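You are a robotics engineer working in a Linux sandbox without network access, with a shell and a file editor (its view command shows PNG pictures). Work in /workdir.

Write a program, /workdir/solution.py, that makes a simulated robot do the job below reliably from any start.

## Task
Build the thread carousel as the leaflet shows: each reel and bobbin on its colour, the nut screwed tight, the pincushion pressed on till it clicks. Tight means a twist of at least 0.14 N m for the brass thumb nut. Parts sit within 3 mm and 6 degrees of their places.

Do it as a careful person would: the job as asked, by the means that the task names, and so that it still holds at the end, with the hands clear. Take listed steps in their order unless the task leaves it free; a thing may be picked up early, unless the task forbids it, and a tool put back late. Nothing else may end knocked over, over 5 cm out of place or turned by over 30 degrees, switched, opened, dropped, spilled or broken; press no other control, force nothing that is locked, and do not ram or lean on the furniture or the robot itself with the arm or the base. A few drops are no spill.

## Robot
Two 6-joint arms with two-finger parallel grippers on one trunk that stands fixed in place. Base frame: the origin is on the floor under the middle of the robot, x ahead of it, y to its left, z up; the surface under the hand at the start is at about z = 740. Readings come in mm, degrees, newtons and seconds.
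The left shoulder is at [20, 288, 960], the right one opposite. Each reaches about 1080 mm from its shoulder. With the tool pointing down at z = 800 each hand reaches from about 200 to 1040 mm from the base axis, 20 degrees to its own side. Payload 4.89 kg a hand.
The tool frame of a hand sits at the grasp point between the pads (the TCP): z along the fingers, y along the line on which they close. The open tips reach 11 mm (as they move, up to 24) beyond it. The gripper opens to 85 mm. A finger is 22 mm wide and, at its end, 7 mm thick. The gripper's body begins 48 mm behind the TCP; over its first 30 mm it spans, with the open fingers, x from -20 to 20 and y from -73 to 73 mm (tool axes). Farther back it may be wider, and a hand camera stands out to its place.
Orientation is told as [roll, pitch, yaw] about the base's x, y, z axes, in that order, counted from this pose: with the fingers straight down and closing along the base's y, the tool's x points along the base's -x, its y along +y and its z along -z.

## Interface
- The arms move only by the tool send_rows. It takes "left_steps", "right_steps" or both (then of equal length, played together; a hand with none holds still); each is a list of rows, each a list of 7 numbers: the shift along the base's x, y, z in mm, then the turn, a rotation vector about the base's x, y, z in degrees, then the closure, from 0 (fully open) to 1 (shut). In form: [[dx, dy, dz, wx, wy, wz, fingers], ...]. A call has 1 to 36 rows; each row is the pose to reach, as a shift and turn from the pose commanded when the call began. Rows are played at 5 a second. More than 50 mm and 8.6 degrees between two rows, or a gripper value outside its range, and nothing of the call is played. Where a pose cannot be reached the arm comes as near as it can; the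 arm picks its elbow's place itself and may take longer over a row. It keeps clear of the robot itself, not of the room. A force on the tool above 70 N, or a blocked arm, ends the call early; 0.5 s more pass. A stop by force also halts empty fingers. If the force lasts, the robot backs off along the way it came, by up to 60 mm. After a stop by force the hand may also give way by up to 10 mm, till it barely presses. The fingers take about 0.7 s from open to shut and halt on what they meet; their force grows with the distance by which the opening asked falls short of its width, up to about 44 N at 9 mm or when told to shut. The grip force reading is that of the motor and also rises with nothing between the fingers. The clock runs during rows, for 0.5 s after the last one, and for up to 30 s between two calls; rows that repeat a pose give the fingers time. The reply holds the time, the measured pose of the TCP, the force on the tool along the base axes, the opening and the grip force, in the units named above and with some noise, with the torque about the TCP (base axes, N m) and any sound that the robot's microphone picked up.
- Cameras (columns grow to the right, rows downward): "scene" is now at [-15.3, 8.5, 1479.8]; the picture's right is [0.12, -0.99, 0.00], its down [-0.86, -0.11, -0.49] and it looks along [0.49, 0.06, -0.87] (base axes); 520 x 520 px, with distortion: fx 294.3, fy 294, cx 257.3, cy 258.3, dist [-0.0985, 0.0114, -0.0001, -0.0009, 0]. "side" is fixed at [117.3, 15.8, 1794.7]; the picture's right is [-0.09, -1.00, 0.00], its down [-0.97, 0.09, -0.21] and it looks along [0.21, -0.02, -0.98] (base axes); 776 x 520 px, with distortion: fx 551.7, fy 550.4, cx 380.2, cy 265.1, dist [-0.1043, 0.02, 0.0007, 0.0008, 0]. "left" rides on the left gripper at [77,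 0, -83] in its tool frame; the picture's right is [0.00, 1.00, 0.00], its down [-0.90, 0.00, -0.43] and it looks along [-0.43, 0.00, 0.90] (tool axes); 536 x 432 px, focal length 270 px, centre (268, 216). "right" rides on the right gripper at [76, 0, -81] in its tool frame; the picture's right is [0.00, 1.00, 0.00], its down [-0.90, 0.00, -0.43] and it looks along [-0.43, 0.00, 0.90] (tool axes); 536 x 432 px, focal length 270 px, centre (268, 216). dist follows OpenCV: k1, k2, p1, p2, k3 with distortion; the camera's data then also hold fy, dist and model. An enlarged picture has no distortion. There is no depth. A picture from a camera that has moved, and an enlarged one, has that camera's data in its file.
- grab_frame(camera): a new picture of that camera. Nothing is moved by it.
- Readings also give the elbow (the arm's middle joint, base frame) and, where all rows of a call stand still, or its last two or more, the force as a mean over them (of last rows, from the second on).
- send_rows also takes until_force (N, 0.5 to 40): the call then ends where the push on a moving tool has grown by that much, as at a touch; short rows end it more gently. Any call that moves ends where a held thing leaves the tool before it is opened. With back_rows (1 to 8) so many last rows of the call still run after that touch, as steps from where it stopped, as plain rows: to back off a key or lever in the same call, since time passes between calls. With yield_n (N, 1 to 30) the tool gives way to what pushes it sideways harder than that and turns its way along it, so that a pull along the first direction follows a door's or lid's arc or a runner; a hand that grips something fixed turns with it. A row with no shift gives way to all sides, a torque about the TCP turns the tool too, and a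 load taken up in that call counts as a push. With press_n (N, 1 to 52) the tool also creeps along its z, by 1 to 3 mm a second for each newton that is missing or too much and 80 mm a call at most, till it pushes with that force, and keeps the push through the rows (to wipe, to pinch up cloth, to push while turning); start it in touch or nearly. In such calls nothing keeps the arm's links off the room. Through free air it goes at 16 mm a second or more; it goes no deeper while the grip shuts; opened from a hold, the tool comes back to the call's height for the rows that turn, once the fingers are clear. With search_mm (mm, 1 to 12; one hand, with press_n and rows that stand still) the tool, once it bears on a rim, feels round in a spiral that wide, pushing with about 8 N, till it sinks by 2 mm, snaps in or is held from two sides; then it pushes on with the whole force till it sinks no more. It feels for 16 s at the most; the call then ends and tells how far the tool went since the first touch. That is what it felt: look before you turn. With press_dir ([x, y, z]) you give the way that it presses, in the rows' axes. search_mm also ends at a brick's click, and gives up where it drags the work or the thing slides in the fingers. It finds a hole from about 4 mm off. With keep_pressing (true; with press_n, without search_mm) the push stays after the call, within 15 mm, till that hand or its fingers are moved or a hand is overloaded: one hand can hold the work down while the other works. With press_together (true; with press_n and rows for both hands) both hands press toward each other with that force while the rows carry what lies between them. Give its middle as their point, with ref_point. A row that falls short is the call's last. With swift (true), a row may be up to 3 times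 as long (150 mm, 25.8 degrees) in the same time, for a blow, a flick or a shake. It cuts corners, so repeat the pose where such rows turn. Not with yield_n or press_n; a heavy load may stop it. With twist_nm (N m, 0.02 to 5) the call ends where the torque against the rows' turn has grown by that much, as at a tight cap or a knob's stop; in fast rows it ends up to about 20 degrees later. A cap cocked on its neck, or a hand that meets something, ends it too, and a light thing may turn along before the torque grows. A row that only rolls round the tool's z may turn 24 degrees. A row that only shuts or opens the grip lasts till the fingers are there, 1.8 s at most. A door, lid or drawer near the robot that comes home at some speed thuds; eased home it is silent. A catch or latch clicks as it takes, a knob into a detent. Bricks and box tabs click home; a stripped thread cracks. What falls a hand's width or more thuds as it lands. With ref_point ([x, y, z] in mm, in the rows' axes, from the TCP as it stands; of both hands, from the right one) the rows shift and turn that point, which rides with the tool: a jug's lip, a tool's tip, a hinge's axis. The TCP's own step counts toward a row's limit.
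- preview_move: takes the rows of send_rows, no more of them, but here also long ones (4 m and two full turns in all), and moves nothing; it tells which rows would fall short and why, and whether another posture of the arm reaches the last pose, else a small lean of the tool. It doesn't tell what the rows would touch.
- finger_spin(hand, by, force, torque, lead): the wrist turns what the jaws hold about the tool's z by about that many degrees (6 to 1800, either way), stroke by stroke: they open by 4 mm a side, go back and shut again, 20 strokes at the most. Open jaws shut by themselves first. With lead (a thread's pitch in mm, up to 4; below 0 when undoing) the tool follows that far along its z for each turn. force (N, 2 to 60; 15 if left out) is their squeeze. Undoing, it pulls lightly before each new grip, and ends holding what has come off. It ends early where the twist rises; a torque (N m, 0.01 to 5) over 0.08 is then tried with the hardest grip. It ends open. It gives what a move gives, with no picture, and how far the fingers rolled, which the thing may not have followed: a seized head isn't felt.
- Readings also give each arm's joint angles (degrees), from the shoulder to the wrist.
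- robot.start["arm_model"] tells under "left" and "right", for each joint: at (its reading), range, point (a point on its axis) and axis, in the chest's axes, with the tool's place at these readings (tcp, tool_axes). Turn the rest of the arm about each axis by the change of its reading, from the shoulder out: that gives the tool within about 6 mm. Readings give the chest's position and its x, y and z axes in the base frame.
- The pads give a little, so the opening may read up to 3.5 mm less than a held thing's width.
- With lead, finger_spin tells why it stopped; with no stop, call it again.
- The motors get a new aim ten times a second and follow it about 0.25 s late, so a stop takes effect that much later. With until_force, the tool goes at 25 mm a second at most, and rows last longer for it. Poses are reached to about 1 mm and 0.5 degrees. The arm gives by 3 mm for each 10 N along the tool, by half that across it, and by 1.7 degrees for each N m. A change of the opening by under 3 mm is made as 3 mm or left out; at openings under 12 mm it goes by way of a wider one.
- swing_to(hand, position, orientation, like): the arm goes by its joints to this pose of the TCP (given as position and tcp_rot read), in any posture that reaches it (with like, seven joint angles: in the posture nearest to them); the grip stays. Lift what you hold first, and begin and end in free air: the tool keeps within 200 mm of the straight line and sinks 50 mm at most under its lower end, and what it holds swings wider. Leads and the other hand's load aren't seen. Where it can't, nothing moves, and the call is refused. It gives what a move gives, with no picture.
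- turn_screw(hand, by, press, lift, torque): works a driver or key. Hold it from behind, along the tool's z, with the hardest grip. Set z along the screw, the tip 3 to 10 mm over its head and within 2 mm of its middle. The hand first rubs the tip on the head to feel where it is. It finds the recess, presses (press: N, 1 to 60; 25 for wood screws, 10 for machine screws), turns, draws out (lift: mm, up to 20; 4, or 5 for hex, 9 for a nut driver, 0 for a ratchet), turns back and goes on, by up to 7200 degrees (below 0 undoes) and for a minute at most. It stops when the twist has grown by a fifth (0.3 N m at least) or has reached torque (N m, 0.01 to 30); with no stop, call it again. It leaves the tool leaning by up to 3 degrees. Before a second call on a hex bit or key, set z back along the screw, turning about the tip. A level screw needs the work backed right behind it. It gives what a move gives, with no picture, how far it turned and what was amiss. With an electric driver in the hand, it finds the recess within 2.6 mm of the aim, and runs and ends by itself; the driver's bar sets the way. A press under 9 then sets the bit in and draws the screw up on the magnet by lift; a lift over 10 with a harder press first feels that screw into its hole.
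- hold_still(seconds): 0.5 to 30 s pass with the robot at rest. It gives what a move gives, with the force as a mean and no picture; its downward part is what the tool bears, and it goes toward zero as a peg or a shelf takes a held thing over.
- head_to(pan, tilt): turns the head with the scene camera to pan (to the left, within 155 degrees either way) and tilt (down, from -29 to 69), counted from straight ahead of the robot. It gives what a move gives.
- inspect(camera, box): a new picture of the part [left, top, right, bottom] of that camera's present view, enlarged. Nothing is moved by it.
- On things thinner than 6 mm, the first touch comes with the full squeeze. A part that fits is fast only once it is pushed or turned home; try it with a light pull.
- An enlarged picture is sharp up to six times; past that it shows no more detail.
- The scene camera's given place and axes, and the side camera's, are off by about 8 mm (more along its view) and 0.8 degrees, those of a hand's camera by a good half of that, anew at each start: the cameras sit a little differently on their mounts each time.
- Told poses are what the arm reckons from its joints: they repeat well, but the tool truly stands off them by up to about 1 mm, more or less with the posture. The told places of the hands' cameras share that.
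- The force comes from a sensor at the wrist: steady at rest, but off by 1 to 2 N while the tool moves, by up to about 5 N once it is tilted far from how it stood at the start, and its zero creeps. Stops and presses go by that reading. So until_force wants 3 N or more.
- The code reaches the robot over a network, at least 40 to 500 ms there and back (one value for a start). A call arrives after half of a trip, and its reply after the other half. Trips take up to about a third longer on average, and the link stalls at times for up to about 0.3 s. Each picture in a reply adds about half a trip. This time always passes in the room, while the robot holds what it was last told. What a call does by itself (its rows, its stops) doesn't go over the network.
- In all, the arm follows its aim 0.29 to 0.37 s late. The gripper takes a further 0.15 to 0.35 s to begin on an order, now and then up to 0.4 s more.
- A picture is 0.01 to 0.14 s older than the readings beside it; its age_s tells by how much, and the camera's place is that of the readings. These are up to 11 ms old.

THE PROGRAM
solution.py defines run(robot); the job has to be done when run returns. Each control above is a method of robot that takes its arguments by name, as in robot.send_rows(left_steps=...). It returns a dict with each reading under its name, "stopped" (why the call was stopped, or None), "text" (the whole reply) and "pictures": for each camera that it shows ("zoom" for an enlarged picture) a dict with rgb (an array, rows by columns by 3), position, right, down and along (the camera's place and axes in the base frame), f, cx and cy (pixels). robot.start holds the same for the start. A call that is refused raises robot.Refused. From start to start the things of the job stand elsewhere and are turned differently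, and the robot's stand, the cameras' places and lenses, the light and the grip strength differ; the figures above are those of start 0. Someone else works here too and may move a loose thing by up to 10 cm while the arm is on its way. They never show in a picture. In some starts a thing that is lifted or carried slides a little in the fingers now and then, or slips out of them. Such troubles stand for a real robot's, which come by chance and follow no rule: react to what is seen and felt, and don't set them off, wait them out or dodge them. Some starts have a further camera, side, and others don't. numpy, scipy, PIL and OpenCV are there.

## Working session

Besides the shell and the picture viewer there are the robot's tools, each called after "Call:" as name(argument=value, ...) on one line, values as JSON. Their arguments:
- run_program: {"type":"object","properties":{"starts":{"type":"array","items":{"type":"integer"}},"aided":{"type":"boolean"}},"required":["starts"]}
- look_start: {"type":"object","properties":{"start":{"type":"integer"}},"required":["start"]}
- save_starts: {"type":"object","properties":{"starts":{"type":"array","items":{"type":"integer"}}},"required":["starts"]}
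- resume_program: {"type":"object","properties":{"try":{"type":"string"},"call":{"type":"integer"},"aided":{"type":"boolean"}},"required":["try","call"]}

Start 0 reads:
time: 0.0
left_position: [594.6, 117.5, 1026.6]
left_tcp_rot: [-0.1, -0.1, 0.1]
left_contact_force: [0.0, 0.0, 0.0]
left_torque: [0.0, 0.0, 0.0]
left_grip_width: 85.2
left_grip_force: 0.2
left_joint angles: [16.9, 16.4, 0.0, 88.3, 104.8, 89.9, 16.9]
left_elbow: [171.9, 379.0, 1367.9]
right_position: [489.4, -367.0, 987.2]
right_tcp_rot: [-0.1, 0.1, 0.1]
right_contact_force: [0.0, 0.0, 0.0]
right_torque: [0.0, 0.0, 0.0]
right_grip_width: 85.2
right_grip_force: 0.1
right_joint angles: [-11.0, -6.6, 0.0, 119.6, 112.9, 90.1, -11.0]
right_elbow: [13.1, -403.9, 1382.0]
chest position: [0.0, -0.0, 960.0]
chest axes: [[1.0, 0.0004, 0.0], [-0.0004, 1.0, 0.0], [0.0, 0.0, 1.0]]
head pan, tilt: [6.9, 60.6]
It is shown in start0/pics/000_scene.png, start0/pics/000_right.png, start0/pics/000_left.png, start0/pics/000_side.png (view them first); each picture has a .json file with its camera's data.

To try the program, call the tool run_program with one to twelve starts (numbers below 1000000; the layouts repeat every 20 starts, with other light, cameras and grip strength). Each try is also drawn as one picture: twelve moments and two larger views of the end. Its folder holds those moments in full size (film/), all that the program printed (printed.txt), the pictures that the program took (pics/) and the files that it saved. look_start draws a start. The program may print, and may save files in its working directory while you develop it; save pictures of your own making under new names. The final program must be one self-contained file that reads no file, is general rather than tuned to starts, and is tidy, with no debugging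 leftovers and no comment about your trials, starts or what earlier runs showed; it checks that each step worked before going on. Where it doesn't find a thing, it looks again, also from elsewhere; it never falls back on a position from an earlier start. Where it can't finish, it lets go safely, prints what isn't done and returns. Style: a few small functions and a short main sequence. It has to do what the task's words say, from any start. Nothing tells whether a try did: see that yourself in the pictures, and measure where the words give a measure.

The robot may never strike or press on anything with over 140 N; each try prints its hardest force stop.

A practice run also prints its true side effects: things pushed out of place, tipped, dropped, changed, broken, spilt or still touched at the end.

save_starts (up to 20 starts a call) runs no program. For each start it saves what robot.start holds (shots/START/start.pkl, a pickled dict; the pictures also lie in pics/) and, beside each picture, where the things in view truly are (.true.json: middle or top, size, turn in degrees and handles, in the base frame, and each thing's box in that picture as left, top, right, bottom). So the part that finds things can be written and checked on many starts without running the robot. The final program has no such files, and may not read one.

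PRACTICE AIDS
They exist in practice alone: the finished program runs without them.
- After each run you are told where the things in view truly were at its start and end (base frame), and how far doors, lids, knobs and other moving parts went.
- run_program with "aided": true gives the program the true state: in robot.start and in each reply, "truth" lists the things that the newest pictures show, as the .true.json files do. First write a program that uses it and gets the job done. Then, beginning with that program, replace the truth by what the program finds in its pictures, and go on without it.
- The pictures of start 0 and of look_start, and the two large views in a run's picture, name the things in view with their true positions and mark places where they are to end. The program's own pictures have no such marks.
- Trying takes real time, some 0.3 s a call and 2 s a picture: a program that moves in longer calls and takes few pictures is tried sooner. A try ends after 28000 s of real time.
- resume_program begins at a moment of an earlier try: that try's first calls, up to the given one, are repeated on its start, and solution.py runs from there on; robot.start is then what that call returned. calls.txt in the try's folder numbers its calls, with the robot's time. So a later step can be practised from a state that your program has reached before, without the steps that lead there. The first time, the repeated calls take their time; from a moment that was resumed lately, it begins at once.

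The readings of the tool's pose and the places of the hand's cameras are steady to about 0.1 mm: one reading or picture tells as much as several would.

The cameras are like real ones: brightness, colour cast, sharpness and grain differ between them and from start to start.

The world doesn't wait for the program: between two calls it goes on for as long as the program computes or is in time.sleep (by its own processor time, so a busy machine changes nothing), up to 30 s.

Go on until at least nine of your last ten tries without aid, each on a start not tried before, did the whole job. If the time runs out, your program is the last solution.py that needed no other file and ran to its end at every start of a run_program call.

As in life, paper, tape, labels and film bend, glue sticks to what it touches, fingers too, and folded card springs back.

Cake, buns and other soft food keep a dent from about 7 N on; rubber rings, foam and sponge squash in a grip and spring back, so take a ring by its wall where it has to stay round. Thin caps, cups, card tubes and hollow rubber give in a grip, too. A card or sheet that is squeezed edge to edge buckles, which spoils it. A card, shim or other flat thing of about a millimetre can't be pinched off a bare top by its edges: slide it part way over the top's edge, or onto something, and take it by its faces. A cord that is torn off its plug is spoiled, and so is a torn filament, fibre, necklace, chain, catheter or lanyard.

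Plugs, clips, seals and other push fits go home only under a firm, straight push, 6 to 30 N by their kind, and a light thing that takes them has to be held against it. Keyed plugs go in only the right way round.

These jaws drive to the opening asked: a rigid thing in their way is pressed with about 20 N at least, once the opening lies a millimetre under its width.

```bash
cd /workdir; ls -laR . | head -50; for f in start0/pics/*.json; do echo $f; cat $f; echo; done; nproc; free -g; python3 -V
```

```text
.:
total 16
drwxr-xr-x  4 agent agent 4096 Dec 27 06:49 .
drwxr-xr-x 22 root  root  4096 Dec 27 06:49 ..
drwxr-xr-x  2 agent agent 4096 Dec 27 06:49 pics
drwxr-xr-x  3 agent agent 4096 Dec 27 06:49 start0

./pics:
total 8
drwxr-xr-x 2 agent agent 4096 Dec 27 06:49 .
drwxr-xr-x 4 agent agent 4096 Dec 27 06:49 ..

./start0:
total 12
drwxr-xr-x 3 agent agent 4096 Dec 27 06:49 .
drwxr-xr-x 4 agent agent 4096 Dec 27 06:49 ..
drwxr-xr-x 2 agent agent 4096 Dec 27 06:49 pics

./start0/pics:
total 1604
drwxr-xr-x 2 agent agent   4096 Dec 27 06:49 .
drwxr-xr-x 3 agent agent   4096 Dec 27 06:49 ..
-rw-r--r-- 1 agent agent    195 Jan  1  1970 000_left.json
-rw-r--r-- 1 agent agent 354127 Jan  1  1970 000_left.png
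-rw-r--r-- 1 agent agent    194 Jan  1  1970 000_right.json
-rw-r--r-- 1 agent agent 288584 Jan  1  1970 000_right.png
-rw-r--r-- 1 agent agent    273 Jan  1  1970 000_scene.json
-rw-r--r-- 1 agent agent 392270 Jan  1  1970 000_scene.png
-rw-r--r-- 1 agent agent    270 Jan  1  1970 000_side.json
-rw-r--r-- 1 agent agent 573644 Jan  1  1970 000_side.png
start0/pics/000_left.json
{"position": [516.4, 118.5, 1109.6], "right": [-0.0008, 1.0, -0.0019], "down": [0.9017, 0.0016, 0.4324], "along": [0.4324, -0.0013, -0.9017], "f": 270.5, "cx": 268.0, "cy": 216.0, "age_s": 0.028}
start0/pics/000_right.json
{"position": [414.0, -368.1, 1069.2], "right": [-0.0008, 1.0, -0.0009], "down": [0.9033, 0.0011, 0.429], "along": [0.429, -0.0005, -0.9033], "f": 270.5, "cx": 268.0, "cy": 216.0, "age_s": 0.047}
start0/pics/000_scene.json
{"position": [-15.3, 8.5, 1479.8], "right": [0.1208, -0.9927, 0.0], "down": [-0.8644, -0.1052, -0.4916], "along": [0.488, 0.0594, -0.8708], "f": 294.3, "cx": 257.3, "cy": 258.3, "fy": 294.0, "dist": [-0.0985, 0.0114, -0.0001, -0.0009, 0], "model": "radial", "age_s": 0.037}
start0/pics/000_side.json
{"position": [117.3, 15.8, 1794.7], "right": [-0.0915, -0.9958, 0.0], "down": [-0.9741, 0.0895, -0.2076], "along": [0.2068, -0.019, -0.9782], "f": 551.7, "cx": 380.2, "cy": 265.1, "fy": 550.4, "dist": [-0.1043, 0.02, 0.0007, 0.0008, 0], "model": "radial", "age_s": 0.04}
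2
               total        used        free      shared  buff/cache   available
Mem:               3           0           3           0           0           3
Swap:              0           0           0
Python 3.13.15
```

View /workdir/start0/pics/000_scene.png

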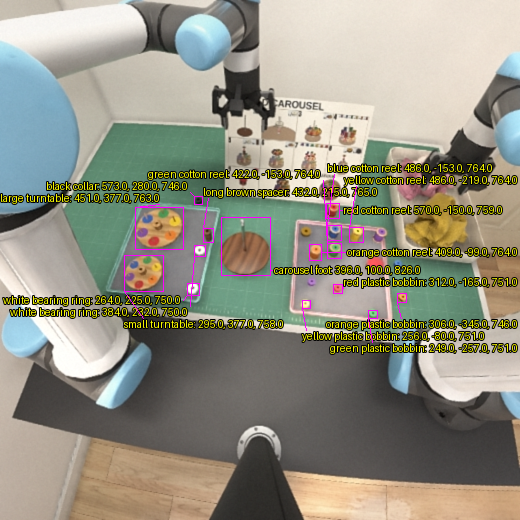

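View /workdir/start0/pics/000_right.png

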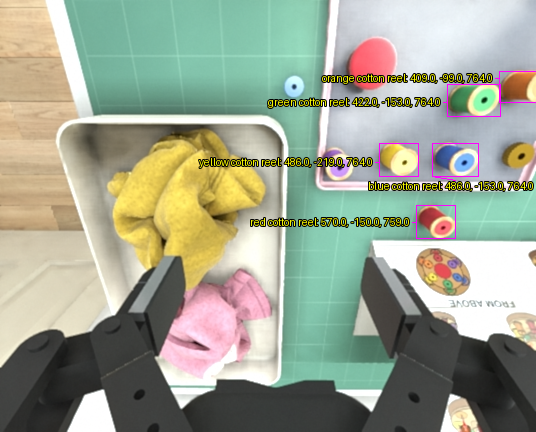

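View /workdir/start0/pics/000_left.png

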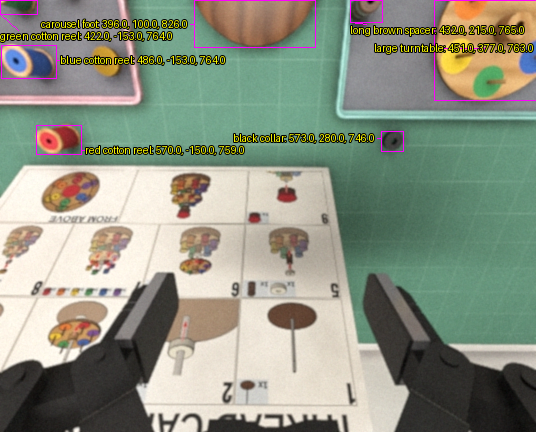

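View /workdir/start0/pics/000_side.png

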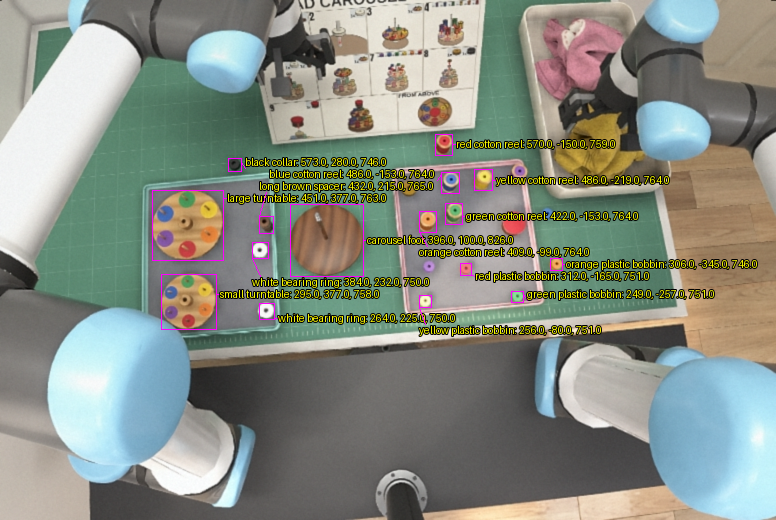

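Call:
save_starts(starts=[0,1,2,3,4,5,6,7,8,9,10,11,12,13,14,15,16,17,18,19])

```text
shots/0: start.pkl, pics/000_scene.true.json, pics/000_right.true.json, pics/000_left.true.json, pics/000_side.true.json
shots/1: start.pkl, pics/000_scene.true.json, pics/000_right.true.json, pics/000_left.true.json, pics/000_side.true.json
shots/2: start.pkl, pics/000_scene.true.json, pics/000_right.true.json, pics/000_left.true.json, pics/000_side.true.json
shots/3: start.pkl, pics/000_scene.true.json, pics/000_right.true.json, pics/000_left.true.json, pics/000_side.true.json
shots/4: start.pkl, pics/000_scene.true.json, pics/000_right.true.json, pics/000_left.true.json, pics/000_side.true.json
shots/5: start.pkl, pics/000_scene.true.json, pics/000_right.true.json, pics/000_left.true.json, pics/000_side.true.json
shots/6: start.pkl, pics/000_scene.true.json, pics/000_right.true.json, pics/000_left.true.json, pics/000_side.true.json
shots/7: start.pkl, pics/000_scene.true.json, pics/000_right.true.json, pics/000_left.true.json, pics/000_side.true.json
shots/8: start.pkl, pics/000_scene.true.json, pics/000_right.true.json, pics/000_left.true.json, pics/000_side.true.json
shots/9: start.pkl, pics/000_scene.true.json, pics/000_right.true.json, pics/000_left.true.json, pics/000_side.true.json
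shots/10: start.pkl, pics/000_scene.true.json, pics/000_right.true.json, pics/000_left.true.json, pics/000_side.true.json
shots/11: start.pkl, pics/000_scene.true.json, pics/000_right.true.json, pics/000_left.true.json, pics/000_side.true.json
shots/12: start.pkl, pics/000_scene.true.json, pics/000_right.true.json, pics/000_left.true.json, pics/000_side.true.json
shots/13: start.pkl, pics/000_scene.true.json, pics/000_right.true.json, pics/000_left.true.json, pics/000_side.true.json
shots/14: start.pkl, pics/000_scene.true.json, pics/000_right.true.json, pics/000_left.true.json, pics/000_side.true.json
shots/15: start.pkl, pics/000_scene.true.json, pics/000_right.true.json, pics/000_left.true.json, pics/000_side.true.json
shots/16: start.pkl, pics/000_scene.true.json, pics/000_right.true.json, pics/000_left.true.json, pics/000_side.true.json
shots/17: start.pkl, pics/000_scene.true.json, pics/000_right.true.json, pics/000_left.true.json, pics/000_side.true.json
shots/18: start.pkl, pics/000_scene.true.json, pics/000_right.true.json, pics/000_left.true.json, pics/000_side.true.json
shots/19: start.pkl, pics/000_scene.true.json, pics/000_right.true.json, pics/000_left.true.json, pics/000_side.true.json
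```

```bash
cd /workdir; ls shots/0 shots/0/pics; cat shots/0/pics/000_scene.true.json; echo; cat shots/0/pics/000_side.true.json; python3 -c "
import pickle
s=pickle.load(open('shots/0/start.pkl','rb'))
for k,v in s.items():
    if k=='pictures':
        for c,p in v.items(): print(c,{a:(b if a!='rgb' else b.shape) for a,b in p.items()})
    else: print(k,':',v)
"; pip list 2>/dev/null
```

```text
shots/0:
pics
start.pkl

shots/0/pics:
000_left.json
000_left.png
000_left.true.json
000_right.json
000_right.png
000_right.true.json
000_scene.json
000_scene.png
000_scene.true.json
000_side.json
000_side.png
000_side.true.json
{"time_s": 0.0, "things": [{"name": "carousel foot", "centre": [396.0, 100.0, 826.0], "size": [144.0, 144.0, 173.0], "yaw": -10.0, "tilt": 0, "foot_top_z": [740.0, 913.0], "box": [221, 217, 270, 275]}, {"name": "white bearing ring", "centre": [264.0, 225.0, 750.0], "size": [30.0, 30.0, 10.0], "yaw": 79.0, "tilt": 0, "foot_top_z": [745.0, 755.0], "box": [187, 283, 199, 295]}, {"name": "large turntable", "centre": [451.0, 377.0, 763.0], "size": [143.0, 143.0, 36.0], "yaw": -90.0, "tilt": 0, "foot_top_z": [745.0, 781.0], "box": [135, 207, 183, 249]}, {"name": "long brown spacer", "centre": [432.0, 215.0, 765.0], "size": [22.0, 22.0, 40.0], "yaw": 116.0, "tilt": 0, "foot_top_z": [745.0, 785.0], "box": [203, 228, 213, 242]}, {"name": "white bearing ring", "centre": [384.0, 232.0, 750.0], "size": [30.0, 30.0, 10.0], "yaw": -40.0, "tilt": 0, "foot_top_z": [745.0, 755.0], "box": [194, 245, 205, 256]}, {"name": "small turntable", "centre": [295.0, 377.0, 758.0], "size": [107.0, 107.0, 26.0], "yaw": -90.0, "tilt": 0, "foot_top_z": [745.0, 771.0], "box": [124, 255, 163, 291]}, {"name": "black collar", "centre": [573.0, 280.0, 746.0], "size": [24.0, 24.0, 12.0],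 "yaw": -118.0, "tilt": 0, "foot_top_z": [740.0, 752.0], "box": [194, 196, 202, 204]}, {"name": "red cotton reel", "centre": [570.0, -150.0, 759.0], "size": [29.0, 29.0, 38.0], "yaw": 39.0, "tilt": 0, "foot_top_z": [740.0, 778.0], "box": [326, 203, 339, 218]}, {"name": "red plastic bobbin", "centre": [312.0, -165.0, 751.0], "size": [20.0, 20.0, 12.0], "yaw": -10.0, "tilt": 0, "foot_top_z": [745.0, 757.0], "box": [333, 284, 342, 293]}, {"name": "orange cotton reel", "centre": [409.0, -99.0, 764.0], "size": [29.0, 29.0, 38.0], "yaw": -2.0, "tilt": 0, "foot_top_z": [745.0, 783.0], "box": [309, 244, 321, 260]}, {"name": "orange plastic bobbin", "centre": [306.0, -345.0, 746.0], "size": [20.0, 20.0, 12.0], "yaw": 6.0, "tilt": 0, "foot_top_z": [740.0, 752.0], "box": [397, 293, 406, 302]}, {"name": "yellow cotton reel", "centre": [486.0, -219.0, 764.0], "size": [29.0, 29.0, 38.0], "yaw": -90.0, "tilt": 0, "foot_top_z": [745.0, 783.0], "box": [349, 227, 363, 242]}, {"name": "yellow plastic bobbin", "centre": [256.0, -80.0, 751.0], "size": [20.0, 20.0, 12.0], "yaw": -11.0, "tilt": 0, "foot_top_z": [745.0, 757.0], "box": [302, 300, 310, 308]}, {"name": "green cotton reel", "centre": [422.0, -153.0, 764.0], "size": [29.0, 29.0, 38.0], "yaw": -90.0, "tilt": 0, "foot_top_z": [745.0, 783.0], "box": [327, 243, 341, 258]}, {"name": "green plastic bobbin", "centre": [249.0, -257.0, 751.0], "size": [20.0, 20.0, 12.0], "yaw": 56.0, "tilt": 0, "foot_top_z": [745.0, 757.0], "box": [368, 310, 377, 318]}, {"name": "blue cotton reel", "centre": [486.0, -153.0, 764.0], "size": [29.0, 29.0, 38.0], "yaw": -90.0, "tilt": 0, "foot_top_z": [745.0, 783.0], "box": [327, 225, 341, 240]}]}
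{"time_s": 0.0, "things": [{"name": "carousel foot", "centre": [396.0, 100.0, 826.0], "size": [144.0, 144.0, 173.0], "yaw": -10.0, "tilt": 0, "foot_top_z": [740.0, 913.0], "box": [290, 204, 363, 276]}, {"name": "white bearing ring", "centre": [264.0, 225.0, 750.0], "size": [30.0, 30.0, 10.0], "yaw": 79.0, "tilt": 0, "foot_top_z": [745.0, 755.0], "box": [259, 303, 274, 319]}, {"name": "large turntable", "centre": [451.0, 377.0, 763.0], "size": [143.0, 143.0, 36.0], "yaw": -90.0, "tilt": 0, "foot_top_z": [745.0, 781.0], "box": [152, 190, 223, 260]}, {"name": "long brown spacer", "centre": [432.0, 215.0, 765.0], "size": [22.0, 22.0, 40.0], "yaw": 116.0, "tilt": 0, "foot_top_z": [745.0, 785.0], "box": [259, 216, 273, 233]}, {"name": "white bearing ring", "centre": [384.0, 232.0, 750.0], "size": [30.0, 30.0, 10.0], "yaw": -40.0, "tilt": 0, "foot_top_z": [745.0, 755.0], "box": [252, 242, 268, 258]}, {"name": "small turntable", "centre": [295.0, 377.0, 758.0], "size": [107.0, 107.0, 26.0], "yaw": -90.0, "tilt": 0, "foot_top_z": [745.0, 771.0], "box": [161, 274, 216, 329]}, {"name": "black collar", "centre": [573.0, 280.0, 746.0], "size": [24.0, 24.0, 12.0], "yaw": -118.0, "tilt": 0, "foot_top_z": [740.0, 752.0], "box": [228, 158, 241, 171]}, {"name": "red cotton reel", "centre": [570.0, -150.0, 759.0], "size": [29.0, 29.0, 38.0], "yaw": 39.0, "tilt": 0, "foot_top_z": [740.0, 778.0], "box": [435, 134, 452, 155]}, {"name": "red plastic bobbin", "centre": [312.0, -165.0, 751.0], "size": [20.0, 20.0, 12.0], "yaw": -10.0, "tilt": 0, "foot_top_z": [745.0, 757.0], "box": [460, 263, 471, 275]}, {"name": "orange cotton reel", "centre": [409.0, -99.0, 764.0], "size": [29.0, 29.0, 38.0], "yaw": -2.0, "tilt": 0, "foot_top_z": [745.0, 783.0], "box": [419, 211, 436, 232]}, {"name": "orange plastic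 bobbin", "centre": [306.0, -345.0, 746.0], "size": [20.0, 20.0, 12.0], "yaw": 6.0, "tilt": 0, "foot_top_z": [740.0, 752.0], "box": [550, 258, 562, 270]}, {"name": "yellow cotton reel", "centre": [486.0, -219.0, 764.0], "size": [29.0, 29.0, 38.0], "yaw": -90.0, "tilt": 0, "foot_top_z": [745.0, 783.0], "box": [474, 169, 492, 190]}, {"name": "yellow plastic bobbin", "centre": [256.0, -80.0, 751.0], "size": [20.0, 20.0, 12.0], "yaw": -11.0, "tilt": 0, "foot_top_z": [745.0, 757.0], "box": [419, 295, 431, 307]}, {"name": "green cotton reel", "centre": [422.0, -153.0, 764.0], "size": [29.0, 29.0, 38.0], "yaw": -90.0, "tilt": 0, "foot_top_z": [745.0, 783.0], "box": [445, 203, 462, 224]}, {"name": "green plastic bobbin", "centre": [249.0, -257.0, 751.0], "size": [20.0, 20.0, 12.0], "yaw": 56.0, "tilt": 0, "foot_top_z": [745.0, 757.0], "box": [511, 291, 523, 302]}, {"name": "blue cotton reel", "centre": [486.0, -153.0, 764.0], "size": [29.0, 29.0, 38.0], "yaw": -90.0, "tilt": 0, "foot_top_z": [745.0, 783.0], "box": [441, 172, 459, 193]}]}stopped : None
text : time: 0.0
left_position: [594.6, 117.5, 1026.6]
left_tcp_rot: [-0.1, -0.1, 0.1]
left_contact_force: [0.0, 0.0, 0.0]
left_torque: [0.0, 0.0, 0.0]
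left_grip_width: 85.2
left_grip_force: 0.2
left_joint angles: [16.9, 16.4, 0.0, 88.3, 104.8, 89.9, 16.9]
left_elbow: [171.9, 379.0, 1367.9]
right_position: [489.4, -367.0, 987.2]
right_tcp_rot: [-0.1, 0.1, 0.1]
right_contact_force: [0.0, 0.0, 0.0]
right_torque: [0.0, 0.0, 0.0]
right_grip_width: 85.2
right_grip_force: 0.1
right_joint angles: [-11.0, -6.6, 0.0, 119.6, 112.9, 90.1, -11.0]
right_elbow: [13.1, -403.9, 1382.0]
chest position: [0.0, -0.0, 960.0]
chest axes: [[1.0, 0.0004, 0.0], [-0.0004, 1.0, 0.0], [0.0, 0.0, 1.0]]
head pan, tilt: [6.9, 60.6]
time : 0.0
left_position : [594.6, 117.5, 1026.6]
left_tcp_rot : [-0.1, -0.1, 0.1]
left_contact_force : [0.0, 0.0, 0.0]
left_torque : [0.0, 0.0, 0.0]
left_grip_width : 85.2
left_grip_force : 0.2
left_joint angles : [16.9, 16.4, 0.0, 88.3, 104.8, 89.9, 16.9]
left_elbow : [171.9, 379.0, 1367.9]
right_position : [489.4, -367.0, 987.2]
right_tcp_rot : [-0.1, 0.1, 0.1]
right_contact_force : [0.0, 0.0, 0.0]
right_torque : [0.0, 0.0, 0.0]
right_grip_width : 85.2
right_grip_force : 0.1
right_joint angles : [-11.0, -6.6, 0.0, 119.6, 112.9, 90.1, -11.0]
right_elbow : [13.1, -403.9, 1382.0]
chest position : [0.0, -0.0, 960.0]
chest axes : [[1.0, 0.0004, 0.0], [-0.0004, 1.0, 0.0], [0.0, 0.0, 1.0]]
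head pan, tilt : [6.9, 60.6]
scene {'position': array([ -15.3,    8.5, 1479.8]), 'right': array([ 0.1208, -0.9927,  0.    ]), 'down': array([-0.8644, -0.1052, -0.4916]), 'along': array([ 0.488 ,  0.0594, -0.8708]), 'f': 294.3, 'cx': 257.3, 'cy': 258.3, 'fy': 294.0, 'dist': array([-0.0985,  0.0114, -0.0001, -0.0009,  0.    ]), 'model': 'radial', 'age_s': 0.037, 'rgb': (520, 520, 3)}
right {'position': array([ 414. , -368.1, 1069.2]), 'right': array([-8.e-04,  1.e+00, -9.e-04]), 'down': array([0.9033, 0.0011, 0.429 ]), 'along': array([ 4.290e-01, -5.000e-04, -9.033e-01]), 'f': 270.5, 'cx': 268.0, 'cy': 216.0, 'age_s': 0.047, 'rgb': (432, 536, 3)}
left {'position': array([ 516.4,  118.5, 1109.6]), 'right': array([-8.0e-04,  1.0e+00, -1.9e-03]), 'down': array([0.9017, 0.0016, 0.4324]), 'along': array([ 0.4324, -0.0013, -0.9017]), 'f': 270.5, 'cx': 268.0, 'cy': 216.0, 'age_s': 0.028, 'rgb': (432, 536, 3)}
side {'position': array([ 117.3,   15.8, 1794.7]), 'right': array([-0.0915, -0.9958,  0.    ]), 'down': array([-0.9741,  0.0895, -0.2076]), 'along': array([ 0.2068, -0.019 , -0.9782]), 'f': 551.7, 'cx': 380.2, 'cy': 265.1, 'fy': 550.4, 'dist': array([-0.1043,  0.02  ,  0.0007,  0.0008,  0.    ]), 'model': 'radial', 'age_s': 0.04, 'rgb': (520, 776, 3)}
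arm_model : {'left': {'at': [16.88, 16.36, 0.0, 88.34, 104.85, 89.92, 16.91], 'range': [[-170.0, 170.0], [-95.0, 112.0], [0.0, 0.0], [2.0, 164.0], [-66.0, 273.0], [-170.0, 170.0], [-175.0, 175.0]], 'point': [[60.0, 420.0, 0.0], [19.9, 287.9, 0.0], [19.9, 287.9, 0.0], [172.5, 378.5, 407.8], [535.3, 268.4, 308.3], [498.4, 146.9, 308.3], [594.3, 117.6, 208.6]], 'axis': [[0.0, 0.0, -1.0], [0.2904, 0.9569, 0.0], [0.0, 0.0, 0.0], [0.2904, 0.9569, 0.0], [-0.2904, -0.9569, 0.0], [0.9569, -0.2904, 0.0026], [-0.0021, 0.002, 1.0]], 'slides': [False, False, False, False, False, False, False], 'tcp': [594.6, 117.4, 66.6], 'tool_axes': [[-1.0, -0.0005, -0.0021], [-0.0005, 1.0, -0.002], [0.0021, -0.002, -1.0]]}, 'right': {'at': [-10.98, -6.65, 0.0, 119.62, 112.9, 90.07, -11.01], 'range': [[-170.0, 170.0], [-95.0, 112.0], [0.0, 0.0], [2.0, 164.0], [-66.0, 273.0], [-170.0, 170.0], [-175.0, 175.0]], 'point': [[60.0, -420.0, 0.0], [86.3, -284.5, 0.0], [86.3, -284.5, 0.0], [13.0, -403.8, 422.1], [367.4, -472.5, 269.2], [391.5, -347.8, 269.2], [489.6, -367.0, 169.1]], 'axis': [[0.0, 0.0, 1.0], [0.1904, 0.9817, 0.0], [0.0, 0.0, 0.0], [0.1904, 0.9817, 0.0], [-0.1904, -0.9817, 0.0], [-0.9817, 0.1904, 0.0012], [-0.0014, -0.001, -1.0]], 'slides': [False, False, False, False, False, False, False], 'tcp': [489.4, -367.1, 27.0], 'tool_axes': [[-1.0, -0.0006, 0.0014], [-0.0006, 1.0, -0.001], [-0.0014, -0.001, -1.0]]}}
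```

```bash
cd /workdir; cat > /tmp/m.py <<'E'
import pickle, json, numpy as np, cv2
for i in range(20):
    s=pickle.load(open(f'shots/{i}/start.pkl','rb'))
    print(i, list(s['pictures']), s['left_position'], s['right_position'], s['head pan, tilt'], s['chest position'], s['pictures']['scene']['position'])
    th={}
    for c in s['pictures']:
        for t in json.load(open(f'shots/{i}/pics/000_{c}.true.json'))['things']:
            th[(t['name'],tuple(t['centre']))]=t
    for k,t in th.items():
        if i<4: print('    ',t['name'],t['centre'],t['size'],t['yaw'],t['tilt'],t['foot_top_z'], {a:b for a,b in t.items() if a not in('name','centre','size','yaw','tilt','foot_top_z','box')})
for g in range(5):
    ims=[]
    for i in range(4*g,4*g+4):
        s=pickle.load(open(f'shots/{i}/start.pkl','rb'))
        im=s['pictures']['side']['rgb'] if 'side' in s['pictures'] else s['pictures']['scene']['rgb']
        im=cv2.resize(im,(776,520)).copy()
        cv2.putText(im,str(i),(10,30),0,1,(255,0,0),2)
        ims.append(im)
    m=np.vstack([np.hstack(ims[:2]),np.hstack(ims[2:])])
    cv2.imwrite(f'/tmp/side{g}.png',m[...,::-1])
E
python3 /tmp/m.py
```

```text
0 ['scene', 'right', 'left', 'side'] [594.6, 117.5, 1026.6] [489.4, -367.0, 987.2] [6.9, 60.6] [0.0, -0.0, 960.0] [ -15.3    8.5 1479.8]
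     carousel foot [396.0, 100.0, 826.0] [144.0, 144.0, 173.0] -10.0 0 [740.0, 913.0] {}
     white bearing ring [264.0, 225.0, 750.0] [30.0, 30.0, 10.0] 79.0 0 [745.0, 755.0] {}
     large turntable [451.0, 377.0, 763.0] [143.0, 143.0, 36.0] -90.0 0 [745.0, 781.0] {}
     long brown spacer [432.0, 215.0, 765.0] [22.0, 22.0, 40.0] 116.0 0 [745.0, 785.0] {}
     white bearing ring [384.0, 232.0, 750.0] [30.0, 30.0, 10.0] -40.0 0 [745.0, 755.0] {}
     small turntable [295.0, 377.0, 758.0] [107.0, 107.0, 26.0] -90.0 0 [745.0, 771.0] {}
     black collar [573.0, 280.0, 746.0] [24.0, 24.0, 12.0] -118.0 0 [740.0, 752.0] {}
     red cotton reel [570.0, -150.0, 759.0] [29.0, 29.0, 38.0] 39.0 0 [740.0, 778.0] {}
     red plastic bobbin [312.0, -165.0, 751.0] [20.0, 20.0, 12.0] -10.0 0 [745.0, 757.0] {}
     orange cotton reel [409.0, -99.0, 764.0] [29.0, 29.0, 38.0] -2.0 0 [745.0, 783.0] {}
     orange plastic bobbin [306.0, -345.0, 746.0] [20.0, 20.0, 12.0] 6.0 0 [740.0, 752.0] {}
     yellow cotton reel [486.0, -219.0, 764.0] [29.0, 29.0, 38.0] -90.0 0 [745.0, 783.0] {}
     yellow plastic bobbin [256.0, -80.0, 751.0] [20.0, 20.0, 12.0] -11.0 0 [745.0, 757.0] {}
     green cotton reel [422.0, -153.0, 764.0] [29.0, 29.0, 38.0] -90.0 0 [745.0, 783.0] {}
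     green plastic bobbin [249.0, -257.0, 751.0] [20.0, 20.0, 12.0] 56.0 0 [745.0, 757.0] {}
     blue cotton reel [486.0, -153.0, 764.0] [29.0, 29.0, 38.0] -90.0 0 [745.0, 783.0] {}
1 ['scene', 'right', 'left', 'side'] [638.3, 159.3, 1043.1] [550.3, -359.2, 1038.3] [6.8, 68.8] [-0.1, 0.0, 960.1] [ -26.8    7.  1470.4]
     carousel foot [402.0, 58.0, 826.0] [144.0, 144.0, 173.0] -93.0 0 [740.0, 913.0] {}
     white bearing ring [324.0, 241.0, 750.0] [30.0, 30.0, 10.0] -177.0 0 [745.0, 755.0] {}
     large turntable [470.0, 382.0, 763.0] [143.0, 143.0, 36.0] -90.0 0 [745.0, 781.0] {}
     long brown spacer [529.0, 222.0, 765.0] [22.0, 22.0, 40.0] 52.0 0 [745.0, 785.0] {}
     white bearing ring [365.0, 300.0, 750.0] [30.0, 30.0, 10.0] -111.0 0 [745.0, 755.0] {}
     small turntable [324.0, 411.0, 758.0] [107.0, 107.0, 26.0] -174.0 0 [745.0, 771.0] {}
     black collar [439.0, 252.0, 751.0] [24.0, 24.0, 12.0] -90.0 0 [745.0, 757.0] {}
     red cotton reel [564.0, -104.0, 759.0] [29.0, 29.0, 38.0] 114.0 0 [740.0, 778.0] {}
     red plastic bobbin [297.0, -224.0, 751.0] [20.0, 20.0, 12.0] 174.0 0 [745.0, 757.0] {}
     orange cotton reel [422.0, -87.0, 764.0] [29.0, 29.0, 38.0] -90.0 0 [745.0, 783.0] {}
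     orange plastic bobbin [334.0, -134.0, 751.0] [20.0, 20.0, 12.0] -75.0 0 [745.0, 757.0] {}
     yellow cotton reel [495.0, -212.0, 764.0] [29.0, 29.0, 38.0] 50.0 0 [745.0, 783.0] {}
     yellow plastic bobbin [292.0, -262.0, 751.0] [20.0, 20.0, 12.0] -4.0 0 [745.0, 757.0] {}
     green cotton reel [422.0, -153.0, 764.0] [29.0, 29.0, 38.0] -90.0 0 [745.0, 783.0] {}
     green plastic bobbin [245.0, -75.0, 751.0] [20.0, 20.0, 12.0] 61.0 0 [745.0, 757.0] {}
     blue cotton reel [486.0, -153.0, 764.0] [29.0, 29.0, 38.0] -90.0 0 [745.0, 783.0] {}
2 ['scene', 'right', 'left', 'side'] [642.5, 71.8, 990.9] [619.4, -519.4, 1009.5] [2.0, 59.1] [0.0, 0.0, 960.2] [ -13.     2.5 1481.6]
     carousel foot [407.0, 31.0, 826.0] [144.0, 144.0, 173.0] 57.0 0 [740.0, 913.0] {}
     white bearing ring [244.0, 215.0, 750.0] [30.0, 30.0, 10.0] 14.0 0 [745.0, 755.0] {}
     large turntable [451.0, 327.0, 763.0] [143.0, 143.0, 36.0] -90.0 0 [745.0, 781.0] {}
     long brown spacer [530.0, 219.0, 765.0] [22.0, 22.0, 40.0] 5.0 0 [745.0, 785.0] {}
     white bearing ring [351.0, 222.0, 750.0] [30.0, 30.0, 10.0] -93.0 0 [745.0, 755.0] {}
     small turntable [295.0, 327.0, 758.0] [107.0, 107.0, 26.0] -90.0 0 [745.0, 771.0] {}
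     black collar [362.0, 166.0, 751.0] [24.0, 24.0, 12.0] -53.0 0 [745.0, 757.0] {}
     red cotton reel [561.0, -193.0, 759.0] [29.0, 29.0, 38.0] -20.0 0 [740.0, 778.0] {}
     red plastic bobbin [267.0, -272.0, 751.0] [20.0, 20.0, 12.0] 14.0 0 [745.0, 757.0] {}
     orange cotton reel [355.0, -287.0, 764.0] [29.0, 29.0, 38.0] 96.0 0 [745.0, 783.0] {}
     orange plastic bobbin [309.0, -379.0, 746.0] [20.0, 20.0, 12.0] -111.0 0 [740.0, 752.0] {}
     yellow cotton reel [479.0, -334.0, 764.0] [29.0, 29.0, 38.0] -108.0 0 [745.0, 783.0] {}
     yellow plastic bobbin [327.0, -212.0, 751.0] [20.0, 20.0, 12.0] 160.0 0 [745.0, 757.0] {}
     green cotton reel [445.0, -184.0, 764.0] [29.0, 29.0, 38.0] 85.0 0 [745.0, 783.0] {}
     green plastic bobbin [376.0, -147.0, 751.0] [20.0, 20.0, 12.0] -93.0 0 [745.0, 757.0] {}
     blue cotton reel [573.0, -282.0, 759.0] [29.0, 29.0, 38.0] 83.0 0 [740.0, 778.0] {}
3 ['scene', 'right', 'left', 'side'] [641.8, 145.3, 1057.5] [517.2, -216.1, 1059.8] [11.4, 57.2] [0.1, 0.0, 960.0] [ -12.    15.  1484.1]
     carousel foot [457.0, 138.0, 826.0] [144.0, 144.0, 173.0] -25.0 0 [740.0, 913.0] {}
     white bearing ring [362.0, 277.0, 750.0] [30.0, 30.0, 10.0] -38.0 0 [745.0, 755.0] {}
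     large turntable [501.0, 427.0, 763.0] [143.0, 143.0, 36.0] -90.0 0 [745.0, 781.0] {}
     long brown spacer [543.0, 297.0, 765.0] [22.0, 22.0, 40.0] -90.0 0 [745.0, 785.0] {}
     white bearing ring [612.0, 261.0, 745.0] [30.0, 30.0, 10.0] 105.0 0 [740.0, 750.0] {}
     small turntable [347.0, 447.0, 758.0] [107.0, 107.0, 26.0] 167.0 0 [745.0, 771.0] {}
     black collar [499.0, 300.0, 751.0] [24.0, 24.0, 12.0] -34.0 0 [745.0, 757.0] {}
     red cotton reel [540.0, -55.0, 764.0] [29.0, 29.0, 38.0] -54.0 0 [745.0, 783.0] {}
     red plastic bobbin [312.0, -294.0, 746.0] [20.0, 20.0, 12.0] 126.0 0 [740.0, 752.0] {}
     orange cotton reel [468.0, -73.0, 764.0] [29.0, 29.0, 38.0] -95.0 0 [745.0, 783.0] {}
     orange plastic bobbin [301.0, -107.0, 751.0] [20.0, 20.0, 12.0] 39.0 0 [745.0, 757.0] {}
     yellow cotton reel [536.0, -169.0, 764.0] [29.0, 29.0, 38.0] -90.0 0 [745.0, 783.0] {}
     yellow plastic bobbin [300.0, -197.0, 751.0] [20.0, 20.0, 12.0] 118.0 0 [745.0, 757.0] {}
     green cotton reel [413.0, -177.0, 764.0] [29.0, 29.0, 38.0] -103.0 0 [745.0, 783.0] {}
     green plastic bobbin [423.0, -81.0, 751.0] [20.0, 20.0, 12.0] 97.0 0 [745.0, 757.0] {}
     blue cotton reel [551.0, -115.0, 764.0] [29.0, 29.0, 38.0] 104.0 0 [745.0, 783.0] {}
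4 ['scene', 'right', 'left', 'side'] [574.2, 250.5, 1059.5] [611.4, -186.5, 1013.0] [10.1, 53.3] [0.1, -0.2, 959.9] [  -7.2   14.1 1489.4]
5 ['scene', 'right', 'left', 'side'] [677.6, 311.7, 1073.6] [629.9, -337.0, 1029.6] [9.7, 51.5] [-0.0, 0.0, 960.1] [  -5.1   13.7 1491.9]
6 ['scene', 'right', 'left', 'side'] [519.1, 211.4, 1090.6] [597.6, -358.9, 1050.6] [1.5, 53.3] [-0.1, -0.0, 960.1] [  -6.     2.1 1489.3]
7 ['scene', 'right', 'left', 'side'] [536.6, 162.4, 1032.5] [529.6, -184.5, 1085.6] [10.3, 54.5] [0.0, -0.0, 960.3] [  -8.6   14.  1487.7]
8 ['scene', 'right', 'left', 'side'] [560.3, -16.2, 1091.4] [446.7, -423.2, 1075.8] [-4.3, 55.7] [-0.1, -0.1, 959.9] [  -9.    -5.8 1486. ]
9 ['scene', 'right', 'left', 'side'] [690.6, 224.1, 982.7] [589.8, -318.4, 1067.4] [10.4, 60.4] [-0.1, 0.1, 960.1] [ -15.8   12.9 1479.9]
10 ['scene', 'right', 'left', 'side'] [528.5, 186.1, 1007.2] [683.7, -360.5, 1026.7] [9.3, 42.2] [-0.0, -0.0, 960.0] [   4.    14.7 1505.9]
11 ['scene', 'right', 'left', 'side'] [559.9, 29.9, 1083.4] [507.4, -407.7, 1045.9] [-4.1, 59.8] [-0.0, -0.1, 959.9] [ -14.1   -5.1 1480.7]
12 ['scene', 'right', 'left', 'side'] [608.7, 202.9, 996.5] [671.1, -260.6, 1018.5] [15.3, 60.3] [0.1, 0.1, 959.8] [ -17.    18.8 1480.1]
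13 ['scene', 'right', 'left', 'side'] [528.5, 185.7, 1091.3] [568.3, -263.9, 1045.0] [11.7, 49.0] [0.0, -0.1, 959.7] [  -2.9   17.2 1495.6]
14 ['scene', 'right', 'left', 'side'] [581.5, 232.3, 994.4] [554.7, -288.0, 1033.1] [5.3, 51.9] [-0.2, 0.1, 960.1] [  -4.7    7.6 1491.4]
15 ['scene', 'right', 'left', 'side'] [534.8, 169.0, 1066.1] [687.9, -393.7, 1040.3] [6.2, 66.2] [0.0, -0.1, 960.1] [ -23.1    6.8 1473.1]
16 ['scene', 'right', 'left', 'side'] [540.0, 149.1, 1048.0] [495.5, -348.5, 1027.9] [11.7, 62.1] [-0.0, -0.1, 960.0] [ -18.3   14.  1477.8]
17 ['scene', 'right', 'left', 'side'] [557.0, 63.3, 1022.4] [519.9, -559.5, 1046.3] [1.4, 62.8] [0.0, -0.1, 960.0] [ -17.8    1.7 1477.1]
18 ['scene', 'right', 'left', 'side'] [557.7, 54.9, 1040.9] [514.9, -386.5, 1018.4] [3.5, 59.7] [-0.1, 0.1, 960.1] [ -13.8    4.3 1480.9]
19 ['scene', 'right', 'left', 'side'] [656.9, 231.2, 1003.0] [585.3, -216.2, 1021.9] [9.9, 52.6] [-0.1, 0.0, 960.2] [  -6.4   13.9 1490.3]
```

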